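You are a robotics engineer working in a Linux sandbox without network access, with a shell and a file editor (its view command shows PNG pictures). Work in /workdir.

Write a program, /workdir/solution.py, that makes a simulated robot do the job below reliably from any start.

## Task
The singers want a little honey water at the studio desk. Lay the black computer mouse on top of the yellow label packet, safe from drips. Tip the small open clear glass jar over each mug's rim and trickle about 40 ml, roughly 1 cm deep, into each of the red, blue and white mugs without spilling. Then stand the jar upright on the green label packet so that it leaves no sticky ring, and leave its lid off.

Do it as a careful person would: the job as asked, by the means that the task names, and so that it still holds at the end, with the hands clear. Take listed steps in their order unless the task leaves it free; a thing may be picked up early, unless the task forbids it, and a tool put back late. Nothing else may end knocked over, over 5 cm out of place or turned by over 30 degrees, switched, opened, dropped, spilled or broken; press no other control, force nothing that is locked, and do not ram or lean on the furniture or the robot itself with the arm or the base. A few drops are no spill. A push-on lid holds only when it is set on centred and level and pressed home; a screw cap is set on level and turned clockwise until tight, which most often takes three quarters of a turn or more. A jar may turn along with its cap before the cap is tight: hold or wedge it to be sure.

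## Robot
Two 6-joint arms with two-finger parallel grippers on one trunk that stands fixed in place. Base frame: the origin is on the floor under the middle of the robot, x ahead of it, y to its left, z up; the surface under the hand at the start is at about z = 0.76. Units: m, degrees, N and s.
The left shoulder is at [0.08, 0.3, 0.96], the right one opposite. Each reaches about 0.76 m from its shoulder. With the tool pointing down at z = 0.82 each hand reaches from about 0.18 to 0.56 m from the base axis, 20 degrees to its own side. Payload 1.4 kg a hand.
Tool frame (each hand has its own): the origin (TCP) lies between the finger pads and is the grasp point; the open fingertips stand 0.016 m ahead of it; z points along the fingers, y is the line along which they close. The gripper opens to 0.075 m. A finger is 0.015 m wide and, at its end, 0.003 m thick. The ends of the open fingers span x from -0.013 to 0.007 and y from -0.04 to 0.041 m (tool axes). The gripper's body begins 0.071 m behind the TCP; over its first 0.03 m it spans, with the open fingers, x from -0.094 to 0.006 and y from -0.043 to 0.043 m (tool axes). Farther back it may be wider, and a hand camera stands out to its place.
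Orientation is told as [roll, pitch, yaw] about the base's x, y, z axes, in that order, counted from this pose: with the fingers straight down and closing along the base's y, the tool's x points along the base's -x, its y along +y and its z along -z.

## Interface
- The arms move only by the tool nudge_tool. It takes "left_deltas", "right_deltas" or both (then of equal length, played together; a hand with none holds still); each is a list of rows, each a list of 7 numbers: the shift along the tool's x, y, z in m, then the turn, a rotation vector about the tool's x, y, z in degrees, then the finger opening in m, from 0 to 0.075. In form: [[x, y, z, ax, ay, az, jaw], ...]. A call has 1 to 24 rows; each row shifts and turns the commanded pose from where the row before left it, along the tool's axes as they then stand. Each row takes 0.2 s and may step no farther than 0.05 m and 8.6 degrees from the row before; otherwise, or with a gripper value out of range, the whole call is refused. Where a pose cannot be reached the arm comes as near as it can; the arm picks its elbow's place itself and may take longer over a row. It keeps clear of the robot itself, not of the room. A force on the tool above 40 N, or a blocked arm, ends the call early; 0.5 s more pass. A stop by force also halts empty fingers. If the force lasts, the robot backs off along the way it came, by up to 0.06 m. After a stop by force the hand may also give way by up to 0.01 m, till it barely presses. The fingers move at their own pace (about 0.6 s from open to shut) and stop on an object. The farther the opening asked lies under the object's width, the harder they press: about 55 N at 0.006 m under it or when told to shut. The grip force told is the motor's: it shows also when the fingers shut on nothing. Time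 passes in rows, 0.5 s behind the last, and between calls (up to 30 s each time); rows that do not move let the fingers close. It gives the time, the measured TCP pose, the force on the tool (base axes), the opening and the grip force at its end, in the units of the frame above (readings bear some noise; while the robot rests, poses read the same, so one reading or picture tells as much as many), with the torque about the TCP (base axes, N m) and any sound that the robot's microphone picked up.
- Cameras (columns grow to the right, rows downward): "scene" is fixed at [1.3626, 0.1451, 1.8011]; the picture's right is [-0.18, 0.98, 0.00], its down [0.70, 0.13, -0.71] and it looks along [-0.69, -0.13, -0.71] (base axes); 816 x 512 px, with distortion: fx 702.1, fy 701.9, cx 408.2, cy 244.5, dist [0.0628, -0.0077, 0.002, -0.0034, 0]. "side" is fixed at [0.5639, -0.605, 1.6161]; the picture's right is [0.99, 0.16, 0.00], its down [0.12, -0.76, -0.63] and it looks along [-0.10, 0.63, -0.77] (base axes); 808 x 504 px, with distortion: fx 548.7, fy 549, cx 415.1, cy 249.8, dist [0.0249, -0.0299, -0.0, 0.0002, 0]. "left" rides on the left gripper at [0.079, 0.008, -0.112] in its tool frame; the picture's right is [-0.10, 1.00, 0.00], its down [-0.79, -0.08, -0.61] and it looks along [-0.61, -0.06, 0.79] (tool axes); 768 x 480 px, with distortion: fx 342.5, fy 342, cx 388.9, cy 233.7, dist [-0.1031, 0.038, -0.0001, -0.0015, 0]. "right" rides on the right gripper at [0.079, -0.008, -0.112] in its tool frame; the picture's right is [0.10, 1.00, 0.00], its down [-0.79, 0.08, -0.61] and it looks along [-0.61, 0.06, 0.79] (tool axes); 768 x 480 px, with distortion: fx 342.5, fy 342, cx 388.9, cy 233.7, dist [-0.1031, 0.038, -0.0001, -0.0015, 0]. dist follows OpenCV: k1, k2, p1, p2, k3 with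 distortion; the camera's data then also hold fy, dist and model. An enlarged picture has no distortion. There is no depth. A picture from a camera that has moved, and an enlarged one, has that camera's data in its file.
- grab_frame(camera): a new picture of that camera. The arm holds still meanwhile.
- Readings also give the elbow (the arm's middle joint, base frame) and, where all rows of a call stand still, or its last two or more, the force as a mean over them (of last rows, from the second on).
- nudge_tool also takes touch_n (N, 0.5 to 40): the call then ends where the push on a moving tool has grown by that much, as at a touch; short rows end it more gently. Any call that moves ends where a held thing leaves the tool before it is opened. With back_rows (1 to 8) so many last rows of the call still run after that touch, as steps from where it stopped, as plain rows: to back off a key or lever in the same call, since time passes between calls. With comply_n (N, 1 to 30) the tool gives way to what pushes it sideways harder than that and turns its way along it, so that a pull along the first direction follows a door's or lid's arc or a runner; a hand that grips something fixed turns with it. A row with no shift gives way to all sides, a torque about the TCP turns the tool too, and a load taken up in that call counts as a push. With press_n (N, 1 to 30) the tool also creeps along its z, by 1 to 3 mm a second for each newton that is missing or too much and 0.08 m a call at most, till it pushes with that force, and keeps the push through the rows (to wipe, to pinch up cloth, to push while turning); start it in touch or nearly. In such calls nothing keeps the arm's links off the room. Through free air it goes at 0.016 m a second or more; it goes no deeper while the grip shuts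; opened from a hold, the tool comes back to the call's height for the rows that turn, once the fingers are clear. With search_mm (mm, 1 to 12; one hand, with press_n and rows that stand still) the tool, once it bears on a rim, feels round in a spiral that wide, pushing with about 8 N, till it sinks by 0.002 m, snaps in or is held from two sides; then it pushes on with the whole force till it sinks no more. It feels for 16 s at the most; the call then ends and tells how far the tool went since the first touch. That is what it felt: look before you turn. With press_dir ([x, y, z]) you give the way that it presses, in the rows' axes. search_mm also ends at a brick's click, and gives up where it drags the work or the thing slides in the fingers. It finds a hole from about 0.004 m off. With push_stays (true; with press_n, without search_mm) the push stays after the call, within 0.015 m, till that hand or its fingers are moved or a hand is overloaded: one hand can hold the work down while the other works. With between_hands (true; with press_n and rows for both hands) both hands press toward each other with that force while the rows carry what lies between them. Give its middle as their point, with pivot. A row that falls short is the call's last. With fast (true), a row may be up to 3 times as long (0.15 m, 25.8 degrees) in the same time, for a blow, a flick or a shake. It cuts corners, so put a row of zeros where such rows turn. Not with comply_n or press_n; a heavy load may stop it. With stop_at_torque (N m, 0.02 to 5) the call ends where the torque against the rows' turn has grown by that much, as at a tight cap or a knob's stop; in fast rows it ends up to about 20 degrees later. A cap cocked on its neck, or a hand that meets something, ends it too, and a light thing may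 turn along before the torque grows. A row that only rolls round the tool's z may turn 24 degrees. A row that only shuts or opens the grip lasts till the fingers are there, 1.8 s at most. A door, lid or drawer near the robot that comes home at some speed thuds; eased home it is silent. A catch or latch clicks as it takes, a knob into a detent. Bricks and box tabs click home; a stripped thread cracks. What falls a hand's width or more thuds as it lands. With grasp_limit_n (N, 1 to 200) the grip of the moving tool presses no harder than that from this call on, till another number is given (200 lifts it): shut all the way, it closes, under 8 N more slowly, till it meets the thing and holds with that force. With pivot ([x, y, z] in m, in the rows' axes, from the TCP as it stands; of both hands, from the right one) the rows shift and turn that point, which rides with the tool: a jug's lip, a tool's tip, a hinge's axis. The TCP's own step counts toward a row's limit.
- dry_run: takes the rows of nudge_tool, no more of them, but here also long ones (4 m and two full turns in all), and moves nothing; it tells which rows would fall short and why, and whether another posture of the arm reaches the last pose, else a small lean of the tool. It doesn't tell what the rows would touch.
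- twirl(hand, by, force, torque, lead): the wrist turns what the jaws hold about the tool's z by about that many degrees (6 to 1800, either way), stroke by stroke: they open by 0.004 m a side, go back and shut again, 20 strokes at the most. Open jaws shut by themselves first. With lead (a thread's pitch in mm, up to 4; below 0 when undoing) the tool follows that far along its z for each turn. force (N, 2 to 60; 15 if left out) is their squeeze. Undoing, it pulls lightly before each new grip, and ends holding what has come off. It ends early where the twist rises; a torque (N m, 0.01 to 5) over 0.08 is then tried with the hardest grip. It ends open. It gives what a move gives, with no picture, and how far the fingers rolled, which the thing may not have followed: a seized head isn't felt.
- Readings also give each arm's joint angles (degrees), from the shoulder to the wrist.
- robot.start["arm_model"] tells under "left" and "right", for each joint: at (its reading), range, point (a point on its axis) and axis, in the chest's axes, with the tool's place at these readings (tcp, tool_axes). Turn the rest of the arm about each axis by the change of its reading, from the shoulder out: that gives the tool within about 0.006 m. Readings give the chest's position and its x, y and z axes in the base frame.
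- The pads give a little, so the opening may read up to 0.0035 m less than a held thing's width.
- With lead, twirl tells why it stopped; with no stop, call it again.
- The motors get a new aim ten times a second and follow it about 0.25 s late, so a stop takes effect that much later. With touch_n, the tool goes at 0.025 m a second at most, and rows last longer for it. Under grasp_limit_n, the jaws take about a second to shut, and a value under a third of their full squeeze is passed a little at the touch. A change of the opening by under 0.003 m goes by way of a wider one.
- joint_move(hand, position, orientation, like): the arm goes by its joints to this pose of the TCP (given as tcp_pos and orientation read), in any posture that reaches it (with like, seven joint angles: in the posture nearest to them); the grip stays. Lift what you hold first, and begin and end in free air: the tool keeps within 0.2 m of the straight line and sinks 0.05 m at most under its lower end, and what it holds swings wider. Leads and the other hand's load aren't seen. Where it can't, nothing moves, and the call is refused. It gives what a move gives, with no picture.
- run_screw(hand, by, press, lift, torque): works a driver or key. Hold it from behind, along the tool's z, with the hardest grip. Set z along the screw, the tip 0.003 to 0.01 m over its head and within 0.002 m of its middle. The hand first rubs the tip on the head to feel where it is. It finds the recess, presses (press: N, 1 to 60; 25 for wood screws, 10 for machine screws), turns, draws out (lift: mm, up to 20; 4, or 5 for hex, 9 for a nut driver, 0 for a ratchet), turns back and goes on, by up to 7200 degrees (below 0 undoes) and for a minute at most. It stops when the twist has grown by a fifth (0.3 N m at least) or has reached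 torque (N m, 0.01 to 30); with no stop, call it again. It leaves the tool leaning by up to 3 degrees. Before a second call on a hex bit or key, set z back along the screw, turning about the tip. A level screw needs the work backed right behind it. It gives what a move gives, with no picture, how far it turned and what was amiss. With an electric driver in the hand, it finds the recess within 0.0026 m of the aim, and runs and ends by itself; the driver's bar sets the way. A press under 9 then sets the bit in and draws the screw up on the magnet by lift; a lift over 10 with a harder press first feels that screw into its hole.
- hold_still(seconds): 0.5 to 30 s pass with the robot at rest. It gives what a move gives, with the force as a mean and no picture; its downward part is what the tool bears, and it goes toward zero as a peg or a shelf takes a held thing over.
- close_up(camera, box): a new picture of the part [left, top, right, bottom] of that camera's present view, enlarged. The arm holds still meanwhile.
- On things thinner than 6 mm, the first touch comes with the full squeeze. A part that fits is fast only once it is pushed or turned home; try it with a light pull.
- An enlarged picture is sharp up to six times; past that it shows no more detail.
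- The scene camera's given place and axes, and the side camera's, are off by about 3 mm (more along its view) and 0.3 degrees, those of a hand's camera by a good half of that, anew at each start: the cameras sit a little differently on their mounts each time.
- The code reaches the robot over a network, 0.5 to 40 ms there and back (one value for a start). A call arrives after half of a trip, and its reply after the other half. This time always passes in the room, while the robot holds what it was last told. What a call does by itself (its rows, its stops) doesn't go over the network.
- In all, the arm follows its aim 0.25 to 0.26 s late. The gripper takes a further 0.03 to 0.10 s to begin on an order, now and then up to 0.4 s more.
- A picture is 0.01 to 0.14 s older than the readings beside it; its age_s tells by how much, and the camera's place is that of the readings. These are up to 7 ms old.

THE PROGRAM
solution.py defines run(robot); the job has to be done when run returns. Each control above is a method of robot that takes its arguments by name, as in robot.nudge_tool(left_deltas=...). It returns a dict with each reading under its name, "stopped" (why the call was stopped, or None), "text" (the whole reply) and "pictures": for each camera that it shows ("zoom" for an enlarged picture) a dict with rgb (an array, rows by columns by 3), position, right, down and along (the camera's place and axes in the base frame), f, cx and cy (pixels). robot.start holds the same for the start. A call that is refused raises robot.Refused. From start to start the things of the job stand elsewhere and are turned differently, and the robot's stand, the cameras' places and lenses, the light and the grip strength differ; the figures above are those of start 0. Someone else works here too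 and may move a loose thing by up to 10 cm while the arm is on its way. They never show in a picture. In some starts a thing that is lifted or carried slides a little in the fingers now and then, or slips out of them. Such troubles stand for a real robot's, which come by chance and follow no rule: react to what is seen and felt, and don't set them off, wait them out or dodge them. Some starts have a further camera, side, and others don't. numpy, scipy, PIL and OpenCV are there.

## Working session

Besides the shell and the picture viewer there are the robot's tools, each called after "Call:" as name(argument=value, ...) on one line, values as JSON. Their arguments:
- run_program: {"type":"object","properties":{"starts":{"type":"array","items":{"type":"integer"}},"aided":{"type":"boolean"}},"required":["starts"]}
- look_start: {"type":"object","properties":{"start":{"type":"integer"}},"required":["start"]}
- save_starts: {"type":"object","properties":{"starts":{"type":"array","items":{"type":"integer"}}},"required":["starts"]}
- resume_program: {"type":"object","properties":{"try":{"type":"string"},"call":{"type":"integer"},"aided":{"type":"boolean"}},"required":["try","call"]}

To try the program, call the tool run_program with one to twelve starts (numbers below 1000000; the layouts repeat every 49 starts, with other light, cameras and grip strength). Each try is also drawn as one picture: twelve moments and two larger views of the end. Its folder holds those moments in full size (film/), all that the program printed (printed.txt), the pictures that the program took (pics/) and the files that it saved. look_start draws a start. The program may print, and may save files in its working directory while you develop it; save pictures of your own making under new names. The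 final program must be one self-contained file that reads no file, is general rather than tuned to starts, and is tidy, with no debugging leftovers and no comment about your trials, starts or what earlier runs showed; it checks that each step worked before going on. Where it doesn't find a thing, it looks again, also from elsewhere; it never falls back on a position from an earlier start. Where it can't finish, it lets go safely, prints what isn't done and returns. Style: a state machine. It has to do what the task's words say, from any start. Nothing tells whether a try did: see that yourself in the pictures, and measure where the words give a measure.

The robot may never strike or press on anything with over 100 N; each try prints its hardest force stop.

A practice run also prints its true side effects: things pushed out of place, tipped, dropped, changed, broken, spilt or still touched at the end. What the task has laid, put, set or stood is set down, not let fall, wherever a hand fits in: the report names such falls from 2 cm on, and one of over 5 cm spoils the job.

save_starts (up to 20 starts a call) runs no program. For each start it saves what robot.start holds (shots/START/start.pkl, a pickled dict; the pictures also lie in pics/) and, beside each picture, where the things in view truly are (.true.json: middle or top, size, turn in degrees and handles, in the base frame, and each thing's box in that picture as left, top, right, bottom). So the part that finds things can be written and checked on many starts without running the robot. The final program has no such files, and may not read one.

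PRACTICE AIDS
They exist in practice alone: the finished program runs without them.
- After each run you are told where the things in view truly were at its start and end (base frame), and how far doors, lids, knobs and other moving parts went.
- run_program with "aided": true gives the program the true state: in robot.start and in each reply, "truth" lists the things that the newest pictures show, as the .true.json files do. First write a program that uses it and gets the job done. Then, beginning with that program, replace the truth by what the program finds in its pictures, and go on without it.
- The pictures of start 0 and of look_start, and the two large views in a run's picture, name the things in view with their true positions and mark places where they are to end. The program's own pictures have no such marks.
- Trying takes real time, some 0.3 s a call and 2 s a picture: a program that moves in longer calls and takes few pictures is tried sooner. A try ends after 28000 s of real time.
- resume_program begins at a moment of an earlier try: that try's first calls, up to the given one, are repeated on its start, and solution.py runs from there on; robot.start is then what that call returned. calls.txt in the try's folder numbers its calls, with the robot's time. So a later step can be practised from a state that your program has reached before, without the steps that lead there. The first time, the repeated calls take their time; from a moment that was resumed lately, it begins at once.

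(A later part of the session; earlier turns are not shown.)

```bash
cd /workdir; cat src/c_view.py src/d_world.py
```

```text
# ----------------------------------------------------------------------------------------------
# Pictures
# ----------------------------------------------------------------------------------------------

def camera_pose(picture):
    pose = shift(*picture["position"])
    axes = np.stack([picture["right"], picture["down"], picture["along"]], 1)
    pose[:3, :3] = Rotation.from_matrix(axes).as_matrix()
    return pose


def sample(image, pixels):
    """Interpolated values of an image at pixels given as rows by columns by (u, v)."""
    pixels = np.ascontiguousarray(pixels, np.float32)
    return cv2.remap(image, pixels, None, cv2.INTER_LINEAR, borderMode=cv2.BORDER_REPLICATE)


def ramp(value, low, high):
    return np.clip((value - low) / (high - low), 0, 1)


# Colours by log(red / green), log(green / blue) and log(green).
TINTS = {
    "red": lambda a, b, light: ramp(a, 0.35, 0.6),
    "blue": lambda a, b, light: ramp(-b, 0.12, 0.3),
    "green": lambda a, b, light: ramp(-a, 0.12, 0.3) * ramp(b, 0.1, 0.22),
    "yellow": lambda a, b, light: ramp(b, 0.45, 0.7) * ramp(-a, -0.45, -0.3),
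    "white": lambda a, b, light: ramp(-abs(b), -0.22, -0.1) * ramp(-abs(a), -0.35, -0.2) * ramp(light, 3.2, 3.6),
    "black": lambda a, b, light: ramp(-abs(b), -0.22, -0.1) * ramp(-abs(a), -0.25, -0.12) * ramp(-light, -4.8, -4.4),
    "wood": lambda a, b, light: ramp(b, 0.1, 0.2) * ramp(a, 0.03, 0.09) * ramp(-a, -0.5, -0.35),
}


class View:
    """One picture with its lens. Points are given in the camera's frame."""

    def __init__(self, camera, picture):
        self.camera = camera
        self.rgb = np.asarray(picture["rgb"], np.float32)
        self.size = np.array(self.rgb.shape[1::-1])
        self.focal = np.array([picture["f"], picture.get("fy", picture["f"])])
        self.centre = np.array([picture["cx"], picture["cy"]]) - 0.5
        self.distortion = picture.get("dist", np.zeros(5))
        self.blurred, self.grains, self.tints = {}, {}, {}

    def project(self, points):
        k1, k2, p1, p2, k3 = self.distortion
        depth = np.maximum(points[..., 2], 1e-3)
        x, y = np.clip(points[..., 0] / depth, -9, 9), np.clip(points[..., 1] / depth, -9, 9)
        r2 = np.minimum(x * x + y * y, 2.5)
        gain = 1 + r2 * (k1 + r2 * (k2 + r2 * k3))
        u = x * gain + 2 * p1 * x * y + p2 * (r2 + 2 * x * x)
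        v = y * gain + 2 * p2 * x * y + p1 * (r2 + 2 * y * y)
        return np.stack([u, v], -1) * self.focal + self.centre

    def covers(self, pixels, margin=3):
        return np.all((pixels > margin) & (pixels < self.size - 1 - margin), axis=-1)

    def trace(self, points, tangents):
        """Pixels of outline points, and the outline's normals there."""
        pixels = self.project(points)
        along = unit(self.project(points + 1e-4 * tangents) - pixels)
        return pixels, along[..., ::-1] * [1, -1]

    def tones(self, blur):
        """The blurred picture on a logarithmic scale, where contrast doesn't depend on the light."""
        if blur not in self.blurred:
            self.blurred[blur] = np.log(cv2.GaussianBlur(self.rgb, (0, 0), blur) + 12)
        return self.blurred[blur]

    def edges(self, pixels, normals, reach):
        """Offsets and strengths (0 to 1) of the edges within reach along each normal."""
        blur = 0.7 if reach < 10 else 1.4
        offsets = np.arange(-reach - 2 * blur, reach + 2.1 * blur, blur)
        line = pixels[:, None] + offsets[:, None] * normals[:, None]
        along = blur * (normals[:, ::-1] * [-1, 1])[:, None]
        strips = [sample(self.tones(blur), line + k * along) for k in (-1.5, 0, 1.5)]
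        strip = np.mean(strips, axis=0)
        slope = np.linalg.norm(strip[:, 2:] - strip[:, :-2], axis=2)
        askew = np.linalg.norm(strips[2] - strips[0], axis=2)[:, 2:-2] / 1.5
        before, here, after = slope[:, :-2], slope[:, 1:-1], slope[:, 2:]
        peak = (here > before) & (here >= after) & (here > 0.04) & (askew < 0.5 * here)
        vertex = np.clip(0.5 * (after - before) / np.maximum(2 * here - before - after, 1e-6), -1, 1)
        return offsets[2:-2] + blur * vertex, peak * here ** 2 / (here ** 2 + 0.2 ** 2)

    def grain(self, blur):
        """How clearly edges run at each pixel, as a vector at twice the angle of their normal."""
        if blur not in self.grains:
            tones = self.tones(0.7 if blur < 3 else 1.4)
            du, dv = (cv2.Scharr(tones, cv2.CV_32F, *order) / 16 for order in ((1, 0), (0, 1)))
            uu, vv, uv = (du * du).sum(2), (dv * dv).sum(2), (du * dv).sum(2)
            grain = np.dstack([uu - vv, 2 * uv]) / (uu + vv + 0.15 ** 2)[..., None]
            self.grains[blur] = cv2.GaussianBlur(grain, (0, 0), blur / 2)
        return self.grains[blur]

    def tint(self, colour):
        """How well each pixel has the named colour, from 0 to 1."""
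        if colour not in self.tints:
            red, green, blue = cv2.split(self.tones(0.7))
            self.tints[colour] = np.float32(TINTS[colour](red - green, green - blue, green))
        return self.tints[colour]

    def agreement(self, pixels, normals, blur):
        """For rows of an outline's pixels, how well the picture's edges follow it at each, from -1 to 1."""
        doubled = np.stack([normals[:, 0] ** 2 - normals[:, 1] ** 2, 2 * normals[:, 0] * normals[:, 1]], 1)
        return np.einsum("hpc,pc->hp", sample(self.grain(blur), pixels), doubled) * self.covers(pixels)

    def match_outline(self, pixels, normals, blur):
        return self.agreement(pixels, normals, blur).mean(1)

    def match_colour(self, pixels, colour):
        return (sample(self.tint(colour), pixels) * self.covers(pixels)).mean(1)


# ----------------------------------------------------------------------------------------------
# The estimate: one Kalman filter holds the things' places and the errors of cameras and arms.
# ----------------------------------------------------------------------------------------------

def read_pose(reply, hand):
    pose = shift(*reply[hand + "_tcp_pos"])
    pose[:3, :3] = Rotation.from_euler("xyz", reply[hand + "_orientation"], degrees=True).as_matrix()
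    return pose @ spin(Y, np.pi)


class Belief:
    """A normal distribution over named groups of six numbers."""

    def __init__(self, keys):
        self.slots = {key: slice(6 * k, 6 * k + 6) for k, key in enumerate(keys)}
        self.mean = np.zeros(6 * len(keys))
        self.cov = np.zeros((len(self.mean),) * 2)

    def __getitem__(self, key):
        return self.mean[self.slots[key]]

    def loosen(self, key, spread, keep=1.0):
        """Keep a share of what is known of a group, and add new doubt."""
        slot = self.slots[key]
        share = np.ones(len(self.mean))
        share[slot] = keep
        self.mean = self.mean * share
        self.cov = self.cov * np.outer(share, share)
        self.cov[slot, slot] += np.diag(np.square(spread))

    def slopes(self, pose_of, keys):
        """How a pose shifts and turns, about the base's origin, with each of the numbers."""
        undo, slopes = inverse(pose_of()), np.zeros((6, len(self.mean)))
        for index in np.r_[tuple(self.slots[key] for key in keys)]:
            self.mean[index] += 1e-6
            change = pose_of() @ undo
            self.mean[index] -= 1e-6
            slopes[:, index] = change[[0, 1, 2, 2, 0, 1], [3, 3, 3, 1, 2, 0]] / 1e-6
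        return slopes


# An outline as it should show in a view. slopes: the thing's move against the camera for each
# number of the belief; flow: the pixels' move for each part of that; noise: the model's own error.
Sighting = namedtuple("Sighting", "name pixels normals skin flow slopes noise scale share roughness")


class World:
    def __init__(self, start):
        self.cameras = list(start["pictures"])
        self.fixed = [camera for camera in self.cameras if camera not in HANDS]
        self.lenses = {camera: View(camera, picture) for camera, picture in start["pictures"].items()}
        self.chains = {hand: Chain(start["arm_model"][hand], np.array(start["chest position"])) for hand in HANDS}
        self.belief = Belief([*SHAPES, *[("mount", camera) for camera in self.cameras],
                              *[(error, hand) for hand in HANDS for error in ARM_ERRORS]])
        self.mounts, self.joints, self.openings = {}, {}, {}
        self.anchors, self.holders = {}, {}
        self.handles, self.redness = {}, {}
        self.weights, self.load_points = dict.fromkeys(HANDS, 0.0), dict.fromkeys(HANDS, np.zeros(3))
        for camera, picture in start["pictures"].items():
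            self.mounts[camera] = camera_pose(picture)
            if camera in HANDS:
                self.mounts[camera] = inverse(read_pose(start, camera)) @ self.mounts[camera]
            self.belief.loosen(("mount", camera), HAND_MOUNT_ERROR if camera in HANDS else FIXED_MOUNT_ERROR)
        for hand in HANDS:
            for error, spread in ARM_ERRORS.items():
                self.belief.loosen((error, hand), spread)
        self.take_readings(start)

    def take_readings(self, reply):
        for hand in HANDS:
            joints = self.chains[hand].solve(read_pose(reply, hand))[0]
            keep = np.exp(-np.linalg.norm(joints - self.joints.get(hand, joints)) / PLAY_TRAVEL)
            self.belief.loosen(("play", hand), ARM_ERRORS["play"] * np.sqrt(1 - keep ** 2), keep)
            self.joints[hand], self.openings[hand] = joints, reply[hand + "_opening"]

    # Where everything is believed to be.

    def torques(self, hand, joints):
        """What the thing in a hand adds to the load on each joint."""
        return self.weights[hand] * self.chains[hand].levers(joints, self.load_points[hand])

    def joint_errors(self, hand, joints):
        belief = self.belief
        return belief["offset", hand] + belief["play", hand] + belief["flex", hand] * self.torques(hand, joints)

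    def tool(self, hand):
        return self.chains[hand].tool(self.joints[hand] + self.joint_errors(hand, self.joints[hand]))

    def eye(self, camera):
        mount = self.mounts[camera] @ from_step(self.belief["mount", camera])
        return self.tool(camera) @ mount if camera in HANDS else mount

    def pose(self, name):
        if name in HANDS:
            return self.tool(name)
        if self.holders[name]:
            return self.tool(self.holders[name]) @ from_step(self.belief[name]) @ self.anchors[name]
        return self.anchors[name] @ from_step(self.belief[name])

    def distance(self, name, points):
        """How far points (base frame) are from a thing."""
        pose = self.pose(name)
        if name in MUGS:
            pose = pose @ MUG.handle_turns[np.argmax(self.handles[name])]
        return SHAPES[name].distance(carry(inverse(pose), points))

    def standing(self):
        return [name for name in self.anchors if not self.holders[name]]

    def held(self, hand):
        return next((name for name in self.anchors if self.holders[name] == hand), None)

    def grip(self, name):
        """The pose of the tool in the frame of the thing that it holds."""
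        return inverse(self.pose(name)) @ self.tool(self.holders[name])

    def mug(self, colour):
        return sorted(MUGS, key=lambda name: np.mean(self.redness[name]))[("blue", "white", "red").index(colour)]

    def goal(self, name):
        """The middle of the top of the packet on which a thing is to end."""
        return self.pose(GOALS[name]) @ shift(z=PACKET.height)

    def at_goal(self, name):
        if not {name, GOALS[name]} <= set(self.standing()):
            return False
        return bool(np.all(np.abs(inverse(self.goal(name)) @ self.pose(name))[:3, 3] < [0.024, 0.012, 0.006]))

    def put(self, name, pose, spread):
        """Start afresh with a thing that stands upright, about so far from this pose."""
        turn_spread = 8 * DEG if len(SHAPES[name].turns) > 1 else 0
        self.anchors[name], self.holders[name] = shift(*pose[:3, 3]) @ spin(Z, bearing(pose[:3, 0])), None
        self.belief.loosen(name, [spread, spread, 0.0003, 0.001, 0.001, turn_spread], keep=0)
        self.handles[name], self.redness[name] = np.zeros(len(MUG.handle_turns)), [0.0]

    def attach(self, name, hand, in_tool):
        """Start afresh with a thing that rides in a hand."""
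        self.anchors[name], self.holders[name] = in_tool, hand
        self.belief.loosen(name, IN_GRIP * np.repeat([0.002, 1.2 * DEG], 3), keep=0)
        self.load_points[hand] = (in_tool @ shift(z=SHAPES[name].balance))[:3, 3]

    def forget(self, name):
        self.anchors.pop(name, None)

    # What a camera should see.

    def hidden(self, view, points, own=None):
        """Which points (base frame) the view misses: out of the picture, or behind a thing or an arm."""
        eye = self.eye(view.camera)
        local = carry(inverse(eye), points)
        pixels = view.project(local)
        hidden = ~view.covers(pixels) | (local[:, 2] < 0.03)
        if own in HANDS:
            return hidden
        lengths = np.linalg.norm(local, axis=1)[:, None]
        rays = unit(eye[:3, 3] - points)
        probes = points[:, None] + rays[:, None] * np.minimum(np.arange(0.002, 0.3, 0.008), lengths)[..., None]
        for name in self.anchors:
            if name != own:
                hidden |= self.distance(name, probes).min(1) < 0.002
        for hand in HANDS:
            if hand == view.camera:
                mask = np.zeros(view.rgb.shape[:2], np.uint8)
                for piece in GRIPPER.pieces(self.openings[hand]):
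                    hull = cv2.convexHull(np.int32(view.project(carry(inverse(eye) @ self.tool(hand), piece))))
                    cv2.fillConvexPoly(mask, hull, 1)
                    cv2.polylines(mask, [hull], True, 1, round(view.focal[0] / 35))
                hidden |= sample(mask, pixels[None])[0] > 0
            else:
                centres, radii = self.arm_balls(hand, self.tool(hand), self.openings[hand])
                offsets = centres - points[:, None]
                along = np.clip(np.einsum("pbc,pc->pb", offsets, rays), 0, lengths)
                hidden |= (np.linalg.norm(offsets - along[..., None] * rays[:, None], axis=2) < radii + 0.01).any(1)
        return hidden

    def arm_balls(self, hand, tools, opening):
        """Centres and radii of balls that fill the hand and the arm's links at these tool poses."""
        chain, balls = self.chains[hand], GRIPPER.balls(opening)
        frames = chain.frames(chain.solve(tools)[0])
        centres = [carry(tools, balls[:, :3])] + [carry(f, link[:, :3]) for f, link in zip(frames, LINK_BALLS)]
        return np.concatenate(centres, axis=-2), np.vstack([balls, *LINK_BALLS])[:, 3]

    def sightings(self, view, names):
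        def arm_keys(hand):
            return [(error, hand) for error in ARM_ERRORS if hand in HANDS]

        camera, found = view.camera, []
        eye = self.eye(camera)
        undo = inverse(eye)
        eye_slopes = self.belief.slopes(lambda: self.eye(camera), [("mount", camera), *arm_keys(camera)])
        for name in names:
            pose = self.pose(name)
            seen_from = (inverse(pose) @ eye)[:3, 3]
            if name in HANDS:
                (points, tangents), keys, roughness = GRIPPER.outline(self.openings[name]), arm_keys(name), 0.5
                skin = points
            else:
                (points, tangents), skin = SHAPES[name].outline(seen_from), SHAPES[name].skin(seen_from)
                keys, roughness = [name, *arm_keys(self.holders[name])], 2.0 if name == "mouse" else 1.0
            shown = ~self.hidden(view, carry(pose, points), name)
            if shown.sum() < 16 or shown.mean() < 0.2:
                continue
            points, tangents = carry(pose, points[shown]), tangents[shown] @ (undo @ pose)[:3, :3].T
            pixels, normals = view.trace(carry(undo, points), tangents)
            middle = points.mean(0)
            moves = [*np.eye(3), *[np.cross(axis, points - middle) for axis in np.eye(3)]]
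            flow = np.stack([view.project(carry(undo, points + 1e-5 * m)) - pixels for m in moves], -1) / 1e-5
            slopes = self.belief.slopes(lambda: self.pose(name), keys) - eye_slopes
            slopes[:3] += np.cross(slopes[3:].T, middle).T
            ray = middle - eye[:3, 3]
            scale = view.focal[0] / np.linalg.norm(ray)
            noise = np.diag([0.0003 ** 2 + (0.3 / scale) ** 2] * 3 + [(0.5 * DEG) ** 2] * 3)
            noise[:3, :3] += np.outer(ray, ray) * (0.008 + 0.3 / (0.08 * scale)) ** 2
            found.append(Sighting(name, pixels, normals, view.project(carry(undo @ pose, skin)), flow, slopes,
                                  noise * roughness ** 2, scale, shown.mean(), max(roughness, 1.0)))
        return found

    def doubt(self, sighting):
        """How the middle of a sighting moves with the belief, and its covariance in pixels."""
        slopes = sighting.flow.mean(0) @ sighting.slopes
        return slopes, slopes @ self.belief.cov @ slopes.T + np.eye(2) * max(1.0, 0.001 * sighting.scale) ** 2

    # Fitting the belief to a picture.

    def snap(self, view, name):
        """Pull the belief to the best match of one outline within its range of doubt."""
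        for sighting in self.sightings(view, [name]):
            slopes, doubt = self.doubt(sighting)
            blur = int(np.clip(round(0.002 * sighting.scale), 1, 6))
            shifts = np.stack(grid(*[np.arange(-r, r, max(0.7 * blur, r / 35))
                                     for r in 3.5 * np.sqrt(np.diag(doubt))]), 1)
            oddness = np.einsum("hi,ij,hj->h", shifts, np.linalg.inv(doubt), shifts)
            score = (view.match_outline(sighting.pixels + shifts[:, None], sighting.normals, blur)
                     + 0.15 * view.match_colour(sighting.skin + shifts[:, None], SKINS[name]) - 0.004 * oddness)
            gain = self.belief.cov @ slopes.T @ np.linalg.inv(doubt)
            if score.max() > 0.25:
                self.belief.mean = self.belief.mean + gain @ shifts[np.argmax(score)]
                self.belief.cov = self.belief.cov - gain @ doubt @ gain.T

    def refine(self, view, names, mean, cov, reaches=(0.006, 0.003, 0.0015)):
        """Update the prior (mean, cov) by the edges near the outlines; gives each outline's share of hits."""
        belief, support = self.belief, {}
        belief.cov = cov
        for reach in reaches:
            seen = self.sightings(view, names)
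            if not seen:
                belief.mean, belief.cov = mean, cov
                return {}
            slopes = np.vstack([s.slopes for s in seen])
            doubt = slopes @ cov @ slopes.T + block_diag(*[s.noise for s in seen])
            firmness, expected = np.linalg.inv(doubt), slopes @ (mean - belief.mean)
            edges = [view.edges(s.pixels, s.normals, max(4.0, 1.5 * reach * s.scale)) for s in seen]
            flows = [np.einsum("pc,pcm->pm", s.normals, s.flow) for s in seen]
            moves = np.zeros(len(slopes))
            for width in np.geomspace(0.6 * reach, 0.3 * reach, 6):
                weights, pulls = [], []
                for s, (offsets, strengths), flow, move in zip(seen, edges, flows, moves.reshape(-1, 6)):
                    sigma = max(0.8, width * s.scale, 0.0004 * s.roughness * s.scale)
                    chances = strengths * np.exp(-0.5 * ((offsets - (flow @ move)[:, None]) / sigma) ** 2)
                    total = chances.sum(1)
                    weight = 1 / ((total + 0.2) * (2 * max(0.8, 0.0005 * s.scale)) ** 2)
                    weights.append(flow.T @ (flow * (weight * total)[:, None]))
                    pulls.append(flow.T @ (weight * (chances * offsets).sum(1)))
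                    support[s.name] = float(np.mean(total > 0.04))
                information = block_diag(*weights)
                moves = np.linalg.solve(firmness + information, firmness @ expected + np.concatenate(pulls))
            belief.mean = mean + cov @ slopes.T @ firmness @ (moves - expected)
        clarity = np.linalg.solve(np.eye(len(doubt)) + information @ doubt, information)
        learnt = cov @ slopes.T @ clarity @ slopes @ cov
        belief.cov = cov - (learnt + learnt.T) / 2

        # A thing that fits only when it is shifted far along the desk is not where it was.
        for k, s in enumerate(seen):
            level = slice(6 * k, 6 * k + 2)
            spread = np.linalg.inv(clarity[level, level] + np.eye(2))
            offset = spread @ (firmness @ (moves - expected))[level]
            if s.name in self.standing() and offset @ np.linalg.solve(spread + 0.002 ** 2 * np.eye(2), offset) > 20:
                support[s.name] = 0.0
        return {s.name: support[s.name] for s in seen}

    def observe(self, view, names):
        """Learn from a picture. Tells how well each thing shows in it (0 to 1), where it can tell."""
        def accepted(support):
            return [name for name in support if support[name] > SHAPES[name].least_support]

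        belief = self.belief
        seen = sorted(self.sightings(view, names), key=lambda s: (s.name in GOALS) * 0.4 - s.share)
        if not seen:
            return {}
        names = [s.name for s in seen]
        mean, priors, trials = belief.mean.copy(), [belief.cov.copy()], []
        if view.camera in HANDS and len(names) > 1:
            belief.loosen(("play", view.camera), 3 * ARM_ERRORS["play"])
            priors.append(belief.cov)
        for first, widened in zip(*grid(range(min(len(names), 4)), range(len(priors)))):
            belief.mean, belief.cov = mean.copy(), priors[widened]
            for name in names[first:] + names[:first]:
                self.snap(view, name)
            support = self.refine(view, names, mean, priors[widened])
            trials.append((sum(support.values()) - 0.4 * widened, support, belief.mean, priors[widened]))
            if len(accepted(support)) >= min(len(names), 3):
                break
        _, support, belief.mean, cov = max(trials, key=lambda trial: trial[0])
        support.update(self.refine(view, accepted(support), mean, cov, (0.003, 0.0015)))
        for name in set(accepted(support)) & set(MUGS):
            self.weigh_handle(view, name)
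            self.weigh_colour(view, name)
        return {s.name: support.get(s.name, 0) for s in seen if s.name in accepted(support) or s.share > 0.6}

    def observe_fingers(self, view):
        self.refine(view, [view.camera], self.belief.mean.copy(), self.belief.cov)

    def weigh_handle(self, view, name):
        """Add what a picture says for and against each direction of a mug's handle."""
        local = inverse(self.eye(view.camera)) @ self.pose(name)
        blur = int(np.clip(round(0.002 * view.focal[0] / np.linalg.norm(local[:3, 3])), 2, 8))
        outlines = [[carry(turn, part) for part in MUG.handle_outline(inverse(local @ turn)[:3, 3])]
                    for turn in MUG.handle_turns]
        points, tangents = join(*outlines)
        pixels, normals = view.trace(carry(local, points), tangents @ local[:3, :3].T)
        votes = view.agreement(pixels[None], normals, blur)[0] - 0.06
        votes[self.hidden(view, carry(self.pose(name), points), name)] = 0
        directions = np.repeat(np.arange(len(outlines)), [len(outline[0]) for outline in outlines])
        self.handles[name] += np.bincount(directions, votes, len(outlines))

    def weigh_colour(self, view, name):
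        local = inverse(self.eye(view.camera)) @ self.pose(name)
        points = MUG.glaze(inverse(local)[:3, 3])
        points = points[~self.hidden(view, carry(self.pose(name), points), name)]
        if len(points):
            pixels = view.project(carry(local, points))[None]
            self.redness[name].append((view.match_colour(pixels, "red") - view.match_colour(pixels, "blue"))[0])

    def sees_into(self, camera, mug):
        """Whether a camera has a free view down to the bottom of a mug."""
        eye = (inverse(self.pose(mug)) @ self.eye(camera))[:3, 3]
        foot = MUG.far_wall(eye)[0]
        exits = foot + (eye - foot) * (MUG.height - foot[0, 2]) / (eye[2] - foot[0, 2])
        return (np.linalg.norm(exits[:, :2], axis=1).max() < 0.034
                and not self.hidden(self.lenses[camera], carry(self.pose(mug), exits), mug).any())

    def shows_waterline(self, view, mug):
        local = inverse(self.eye(view.camera)) @ self.pose(mug)
        wall = sample(view.tones(0.7), view.project(carry(local, MUG.far_wall(inverse(local)[:3, 3]))))
        steps = np.median(wall[4:] - wall[:-4], axis=1)
        return np.linalg.norm(steps - np.median(steps, axis=0), axis=1).max() > 0.06

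    def follow_slide(self, view):
        """Fit the held jar anew, and tell whether it has moved between the pads.

        The hand's own camera shows a shift well; a turn shows only from afar."""
        belief, hand = self.belief, self.holders["jar"]
        before = self.anchors["jar"], belief.mean, belief.cov
        now, trials = inverse(self.grip("jar")), []
        if view.camera == hand:
            guesses, spread = now @ shift(z=-np.arange(0, 0.022, 0.004)), np.repeat([0.004, 0], 3)
        else:
            guesses, spread = spin(Y, np.arange(-18, 19, 6) * DEG) @ now, np.repeat([0, 5 * DEG], 3)
        for guess in guesses:
            self.anchors["jar"], belief.mean, belief.cov = guess, *before[1:]
            belief.loosen("jar", IN_GRIP * spread, keep=0)
            mean, cov = belief.mean, belief.cov
            if view.camera != hand:
                self.snap(view, "jar")
            support = self.refine(view, ["jar"], mean, cov).get("jar", 0)
            trials.append((support, apart(inverse(now), self.grip("jar"), 0.003, 4 * DEG), inverse(self.grip("jar"))))
        self.anchors["jar"], belief.mean, belief.cov = before
        support, change, in_tool = max(trials, key=lambda trial: trial[0] - 0.02 * trial[1])
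        slid = support > JAR.least_support and change > 1
        if slid:
            self.attach("jar", hand, in_tool)
        return slid

    # Searching the desk.

    def clutter(self, views):
        """The places on the desk that none of the views shows as bare wood."""
        cells = np.stack(np.meshgrid(np.arange(0, 1, 0.005), np.arange(-0.8, 0.8, 0.005), [DESK_Z]), -1)[:, :, 0]
        bare = np.zeros(cells.shape[:2])
        for view in views:
            pixels = view.project(carry(inverse(self.eye(view.camera)), cells))
            wood = (sample(view.tint("wood"), pixels) > 0.5) & view.covers(pixels)
            warmth = sample(view.tones(0.7), pixels) @ [1, 0, -1]
            if wood.any():
                bare[wood & (warmth > 0.7 * np.median(warmth[wood]))] = 1
        return cells[cv2.blur(bare, (3, 3)) < 0.5]

    def search(self, view, name, count):
        """The free places at which the view best shows such a thing, as (score, pose)."""
        shape, colour, undo = SHAPES[name], SKINS[name], inverse(self.eye(view.camera))

        def pixels_at(spots, points):
            return view.project(np.float32(carry(undo, spots))[:, None] + np.float32(points @ undo[:3, :3].T))

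        spots = np.stack(grid(np.arange(0.05, 0.92, 0.004), np.arange(-0.68, 0.72, 0.004), [DESK_Z]), 1)
        spots = spots[(np.hypot(spots[:, 0], spots[:, 1]) > 0.22) & (np.hypot(spots[:, 0], spots[:, 1]) < 0.94)]
        for other in self.standing():
            gaps = self.distance(other, spots + [0, 0, 0.01])
            if SHAPES[other] is PACKET and name in GOALS:
                spots[gaps < 0, 2] += PACKET.height
            elif not (shape is PACKET and other in GOALS):
                spots = spots[np.linalg.norm(spots[:, :2] - self.pose(other)[:2, 3], axis=1) > 0.062]
        spots = spots[view.covers(pixels_at(spots, np.array([[0, 0, shape.height / 2]]))[:, 0])]
        tiles = np.floor(spots[:, :2] / 0.06) @ [1000, 1] + spots[:, 2]
        found = []
        for tile in np.unique(tiles):
            here = spots[tiles == tile]
            tinted = view.match_colour(pixels_at(here, arc(0.025, 0.9 * shape.height, spacing=0.012)[0]), colour)
            on_desk = view.match_colour(pixels_at(here, arc(0.085, 0, spacing=0.035)[0]), "wood")
            here = here[(on_desk > 0.15) & (tinted >= shape.least_tint)]
            if len(here) == 0:
                continue
            middle = shift(*here.mean(0))
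            blur = int(np.clip(round(0.003 * view.focal[0] / (undo @ middle)[2, 3]), 2, 6))
            for turn in spin(Z, shape.turns):
                local = undo @ middle @ turn
                eye = inverse(local)[:3, 3]
                points, tangents = shape.outline(eye)
                normals = view.trace(carry(local, points), tangents @ local[:3, :3].T)[1]
                score = (view.match_outline(pixels_at(here, carry(turn, points)), normals, blur)
                         + shape.tint_weight * view.match_colour(pixels_at(here, carry(turn, shape.skin(eye))), colour))
                found.append((score.max() / (1 + shape.tint_weight), shift(*here[np.argmax(score)]) @ turn))
        best = []
        for score, pose in sorted(found, key=lambda hit: -hit[0]):
            if len(best) < count and all(np.linalg.norm((pose - other)[:3, 3]) > 0.04 for _, other in best):
                best.append((score, pose))
        return best
```

```bash
cd /workdir; cat src/e_arm.py src/f_plan.py
```

```text
# ----------------------------------------------------------------------------------------------
# Moving an arm
# ----------------------------------------------------------------------------------------------

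class Setback(Exception):
    """A step didn't work."""


class Arm:
    """Takes the true tool along given poses, making up for joint errors, sag and friction."""

    def __init__(self, robot, world, hand):
        self.robot, self.world, self.hand = robot, world, hand
        self.chain = world.chains[hand]
        self.command, self.doubt = world.joints[hand].copy(), 0.5  # the joints' aim, which the robot doesn't tell
        self.jaw = OPEN

    def sag(self, joints):
        return self.world.torques(self.hand, joints) / STIFFNESS

    def friction(self, joints):
        return FRICTION + LOAD_FRICTION * np.abs(self.world.torques(self.hand, joints))

    def lead(self):
        """How far the command is ahead of each joint, apart from the sag."""
        joints = self.world.joints[self.hand]
        return self.command + self.sag(joints) - joints

    def reckon(self, sense):
        """Correct the notion of the command by how far the joints trail it after a move in this sense."""
        lead = told = self.lead()
        friction = self.friction(self.command)
        lead = lead - BEND * (lead[2] - np.clip(lead[2], -2.2 * friction[2], 2.2 * friction[2]))
        lead = lead + self.doubt * np.abs(sense) * (1.12 * sense * friction - lead)
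        self.command = self.command + np.clip(lead, -3 * friction, 3 * friction) - told
        self.doubt = max(0.2, 0.7 * self.doubt)

    def follow(self, poses, weight=None):
        """Play one row for each pose, while the weight borne changes to the given one."""
        world, hand = self.world, self.hand
        begin = reached = world.joints[hand]
        lead, sense = self.lead(), np.zeros(6)
        aims = [self.chain.tool(self.command)]
        weights = np.linspace(world.weights[hand], world.weights[hand] if weight is None else weight, len(poses) + 1)
        for joints, borne in zip(self.chain.solve(np.array(poses))[0], weights[1:]):
            world.weights[hand] = borne
            goal = joints - world.joint_errors(hand, joints)
            moving = np.abs(goal - reached) > 0.08 * DEG
            sense, reached = np.where(moving, np.sign(goal - reached), sense), np.where(moving, goal, reached)
            lead = lead + sense * np.clip(self.friction(goal) - sense * lead, 0, 1.5 * FRICTION)
            aim = self.chain.confine(goal + lead - self.sag(goal))
            pose = self.chain.tool(aim)
            aims.extend(between(aims[-1], pose, apart(aims[-1], pose, 0.049, 8.5 * DEG)))
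        rows = [[*(to_step(inverse(a) @ b) / np.repeat([1, DEG], 3)).tolist(), self.jaw]
                for a, b in zip(aims, aims[1:] + aims[-1:])]
        for first in range(0, len(rows), 24):
            reply = self.robot.nudge_tool(**{hand + "_deltas": rows[first:first + 24]})
            world.take_readings(reply)
            if reply["stopped"]:
                world.weights[hand] *= world.openings[hand] > LEAST_HOLD
                self.command, self.doubt = world.joints[hand] - self.sag(world.joints[hand]), 1.0
                raise Setback(reply["stopped"])
        self.command = aim
        self.reckon(sense * (np.abs(world.joints[hand] - begin) > 0.15 * DEG))

    def slide(self, goal, pace=0.012):
        """Go straight, by so many metres a row."""
        tool = self.world.tool(self.hand)
        self.follow(between(tool, goal, max(3, apart(tool, goal, pace, 5 * DEG))))

    def travel(self, goal):
        tool = self.world.tool(self.hand)
        way = np.array([tool, *self.chain.sweep(tool, goal, apart(tool, goal, 0.025, 6 * DEG))])
        self.follow([*way[1:-1], *between(way[-2], goal, 3)])

    def stay(self, weight=None):
        """Hold the pose while the fingers move, or a load is taken up or given over."""
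        self.follow([self.world.tool(self.hand)] * 3, weight)


# ----------------------------------------------------------------------------------------------
# Planning. Candidates are weighed by a cost that grows as joints near their limits and as the arm
# nears other things; it is infinite for what can't be done. A grip is a tool pose in a thing's frame.
# ----------------------------------------------------------------------------------------------

# side: 1 tips the jar to the hand's left, -1 to its right; forward: turned so far toward the fingertips;
# heading: of the stream, from the arm's outward direction.
Pour = namedtuple("Pour", "side forward heading")

# How to take a thing, how many mugs to serve with that grip, and whether it then goes to its packet.
Plan = namedtuple("Plan", "cost hand grip count to_packet", defaults=(np.inf, None, None, 0, True))

# Height, dip and cost of the grips round the jar. Higher ones reach farther, and hold less surely.
JAR_GRIPS = [(0.044, 29 * DEG, 0.0), (0.039, 35 * DEG, 0.1), (0.037, 42 * DEG, 1.0),
             (0.050, 25 * DEG, 1.5), (0.056, 22 * DEG, 6.0)]
REGRIP_COST = 14.0
EARLY_COST = 15.0  # of standing the jar on its packet before all mugs are served
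CLUTTER_HEIGHT = 0.025  # taken for what lies on the desk and has no model


def shortfall(room, ample, least):
    """The cost of having less room than ample; it climbs steeply near the least that will do."""
    lack = np.clip((ample - room) / (ample - least), 0, 1)
    return np.where(room > least, 4 * lack ** 2 + 30 * lack ** 8, np.inf)


def lowest(poses, balls):
    return (carry(poses, balls[:, :3])[..., 2] - balls[:, 3]).min(-1)


def stretch(first, last, count):
    """For each pair of poses that are turned alike, so many on the line between them."""
    shares = np.linspace(0, 1, count)[:, None, None]
    return first[:, None] * (1 - shares) + last[:, None] * shares


class Planner:
    def __init__(self, world):
        self.world = world
        self.hand_balls = GRIPPER.balls(OPEN)

    def swung(self, hand, outward):
        return shift(*self.world.chains[hand].foot) @ spin(Z, outward if hand == "left" else -outward)

    def lookout(self, hand, outward):
        """A high pose of the hand, from which its camera sees the desk. The jar stays upright."""
        if self.world.held(hand) != "jar":
            return self.swung(hand, outward) @ shift(0.33, 0, 0.04) @ pointing(0, 70 * DEG)
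        grip = self.world.grip("jar")
        return (self.swung(hand, outward) @ shift(0.42, 0, 0.03)
                @ spin(Z, -bearing(grip[:3, 2])) @ shift(*-grip[:3, 3]) @ grip)

    def lookout_for(self, hand, name):
        swing = bearing(self.world.pose(name)[:3, 3] - self.world.chains[hand].foot)
        return self.lookout(hand, swing if hand == "left" else -swing)

    def raised(self, hand, tools, name=None, grips=None):
        """Tool poses lifted, with their load, to the height of travel."""
        low = lowest(tools, self.hand_balls)
        if name:
            low = np.minimum(low, lowest(tools @ inverse(grips), SHAPES[name].balls))
        return self.world.chains[hand].drawn_in(shift(z=np.maximum(CRUISE_Z - low, 0)) @ tools)[0]

    def strain(self, hand, ways):
        """The cost of each way (a row of tool poses) for the joints."""
        chain = self.world.chains[hand]
        joints, spare = chain.solve(ways)
        readings = joints - self.world.belief["offset", hand]
        rooms = np.delete(np.concatenate([readings - chain.limits[:, 0], chain.limits[:, 1] - readings], -1), 2, -1)
        return shortfall(rooms.min((1, 2)), 14 * DEG, 0) + shortfall(spare.min(1), 0.018, -0.002)

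    def crowding(self, hand, ways, name):
        """The cost of each way for the arm's nearness to the desk, the other arm and all things but one."""
        world = self.world
        centres, radii = world.arm_balls(hand, ways, OPEN)
        beside_other = carry(inverse(self.swung(HANDS[hand == "left"], PARKED)), centres)
        gaps = [world.distance(other, centres) for other in world.standing() if other != name]
        gaps.append(box_distance(beside_other, (-0.1, -0.08, -0.1), (0.38, 0.08, 0.5)))
        cost = sum(shortfall((gap - radii).min((1, 2)), 0.016, -0.002) for gap in gaps)
        return cost + shortfall((centres[..., 2] - radii)[..., radii > 0].min((1, 2)) - DESK_Z, 0.006, -0.006)

    def site_costs(self, hand, name, places, grips):
        """The cost of taking a thing up at each place, or of leaving it there, with each grip."""
        world = self.world
        places, grips = np.broadcast_arrays(places, grips)
        tools = places @ grips
        backs = tools @ shift(z=-BACK)
        loaded = stretch(tools, self.raised(hand, tools, name, grips), 6)
        ways = np.concatenate([loaded, stretch(backs, tools, 4)[:, 1:3], stretch(backs, self.raised(hand, backs), 5)], 1)
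        costs = self.strain(hand, ways)
        open_ = np.isfinite(costs)
        if open_.any():
            costs[open_] += self.crowding(hand, ways[open_], name)
            load = carry((loaded @ inverse(grips)[:, None])[open_], SHAPES[name].balls[:, :3])
            for other in world.standing():
                if other != name and SHAPES[other] is not PACKET:
                    costs[open_] += shortfall(world.distance(other, load).min((1, 2)), 0.008, -0.012)
        return costs

    def setting(self, hand, name, grip, place=None):
        """The cost of the best way to leave a thing at a place (or on its packet), and its pose in that frame."""
        leans = [0, -4 * DEG, 4 * DEG] if self.world.held(hand) else [0]
        along, turn, lean = grid([0, -0.012, 0.012], np.arange(0, 360, 5) * DEG, leans)
        spots = shift(along) @ spin(Z, turn) @ grip @ spin(Y, lean) @ inverse(grip)
        costs = (self.site_costs(hand, name, (self.world.goal(name) if place is None else place) @ spots, grip)
                 + 80 * np.abs(along) + np.abs(lean) / DEG + 2 * (name == "mouse") * np.cos(turn) ** 2)
        return costs.min(), spots[np.argmin(costs)]

    def overhang(self, tools, clutter):
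        """The cost of each tool pose for bringing the hand's body low over what else lies on the desk."""
        body = np.array(GRIPPER.body)
        centres = carry(stretch(tools @ shift(z=-BACK), tools, 3), body[:, :3])
        aside = KDTree(clutter[:, :2]).query(centres[..., :2])[0] - 0.004
        room = (prism_distance(aside, centres[..., 2], 0, DESK_Z + CLUTTER_HEIGHT) - body[:, 3]).min((1, 2))
        return 10 * shortfall(room, 0.035, -0.04)

    def plan_mouse(self, clutter):
        """The best way to take the mouse to its packet: across its waist, with the fingertips on the desk."""
        end, skew, roll, dip = (DEG * angle for angle in grid([-90, 90], range(-12, 13, 6), range(-6, 7, 3),
                                                              range(40, 101, 5)))
        grips = spin(Z, end + skew) @ spin(X, roll) @ pointing(0, dip) @ shift(z=-0.008)
        grips = shift(z=-lowest(grips, self.hand_balls[self.hand_balls[:, 3] == 0])) @ grips
        awkwardness = (skew / (8 * DEG)) ** 2 + (roll / (2.5 * DEG)) ** 2 + ((dip - 75 * DEG) / (30 * DEG)) ** 2
        awkwardness += self.overhang(self.world.pose("mouse") @ grips, clutter)
        best = Plan()
        for hand in HANDS:
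            costs = self.site_costs(hand, "mouse", self.world.pose("mouse"), grips) + awkwardness
            for k in np.argsort(costs)[:25]:
                if costs[k] < best.cost:
                    plan = Plan(costs[k] + self.setting(hand, "mouse", grips[k])[0], hand, grips[k])
                    best = min(best, plan, key=lambda plan: plan.cost)
        return best

    def pour_poses(self, hand, mug, grip, pour, tilts):
        """Tool poses with the lip over the mug and all above the rims, and how far they are short of its middle."""
        side, forward, heading = (np.asarray(value)[..., None] for value in pour)
        chain, centre = self.world.chains[hand], self.world.pose(mug)[:3, 3]
        jars = (shift(*centre) @ spin(Z, bearing(centre - chain.foot) + side * heading)
                @ shift(-0.004) @ spin(Y, tilts) @ shift(-JAR.lip_radius, 0, -JAR.height)
                @ spin(Z, side * (forward - np.pi / 2) - bearing(grip[:3, 2])))
        low = np.minimum(lowest(jars, JAR.balls), lowest(jars @ grip, self.hand_balls))
        floor = np.interp(tilts, [0, 45 * DEG], [CRUISE_Z, centre[2] + MUG.height + RIM_GAP])
        return chain.drawn_in(shift(z=floor - low) @ jars @ grip)

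    def pour_costs(self, hand, mug, grip, content, pours):
        """The cost of pouring a portion of the content in each way. The stream has to miss the lower finger."""
        pours = Pour(*np.atleast_1d(*pours))
        tilts = np.r_[np.linspace(0, JAR.brim_tilt(content), 4), JAR.brim_tilt(content - PORTION) + OVERSHOOT]
        ways, short = self.pour_poses(hand, mug, grip, pours, tilts)
        stream = spin(Z, bearing(grip[:3, 2]) + pours.side * (np.pi / 2 - pours.forward)) @ shift(0.038, 0, 0.093)
        gaps = np.linalg.norm(stream[:, None, :3, 3] - carry(grip, GRIPPER.crests(JAR.width)), axis=2).min(1)
        return (self.strain(hand, ways) + shortfall(gaps, 0.016, 0.009) + shortfall(-short[:, 3:].max(1), 0, -0.021)
                + np.abs(pours.forward - 15 * DEG) / (10 * DEG) + ((pours.heading - 95 * DEG) / (70 * DEG)) ** 2)

    def pouring(self, hand, mug, grip, content):
        """The cost of the best way to pour into a mug, and that way."""
        pours = Pour(*grid([1, -1], np.array([9, 12, 15, 22, 30]) * DEG, np.arange(20, 171, 6) * DEG))
        costs = self.pour_costs(hand, mug, grip, content, pours)
        return costs.min(), Pour(*(value[np.argmin(costs)] for value in pours))

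    def plan_jar(self, mugs, content):
        """The first leg of the best way to serve the mugs. Where no grip reaches all, the jar is gripped anew."""
        options = []
        for hand in HANDS:
            for height, dip, cost in JAR_GRIPS:
                grips = shift(z=height) @ pointing(np.arange(0, 360, 4) * DEG, dip) @ shift(z=-0.004)
                taking = self.site_costs(hand, "jar", self.world.pose("jar"), grips)
                taking += 0.3 * self.world.chains[hand].solve(self.world.pose("jar") @ grips)[0][:, 4] ** 2
                grip = grips[np.argmin(taking)]
                pours = [self.pouring(hand, mug, grip, content - k * PORTION)[0] for k, mug in enumerate(mugs)]
                sites = {False: taking.min() + cost / 2, True: self.setting(hand, "jar", grip)[0] + cost / 2}
                options.append((hand, grip, pours, sites))

        def best_leg(served, on_packet):
            return min((Plan(sites[on_packet] + sum(pours[served:count]) + sites[to_packet] + cost,
                             hand, grip, count, to_packet)
                        for hand, grip, pours, sites in options for (count, to_packet), cost in to_go.items()),
                       key=lambda plan: plan.cost)

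        to_go = {(len(mugs), True): 0.0}
        for served in reversed(range(len(mugs))):
            for on_packet in (True, False):
                to_go[served, on_packet] = best_leg(served, on_packet).cost + REGRIP_COST + EARLY_COST * on_packet
        return best_leg(0, False)
```

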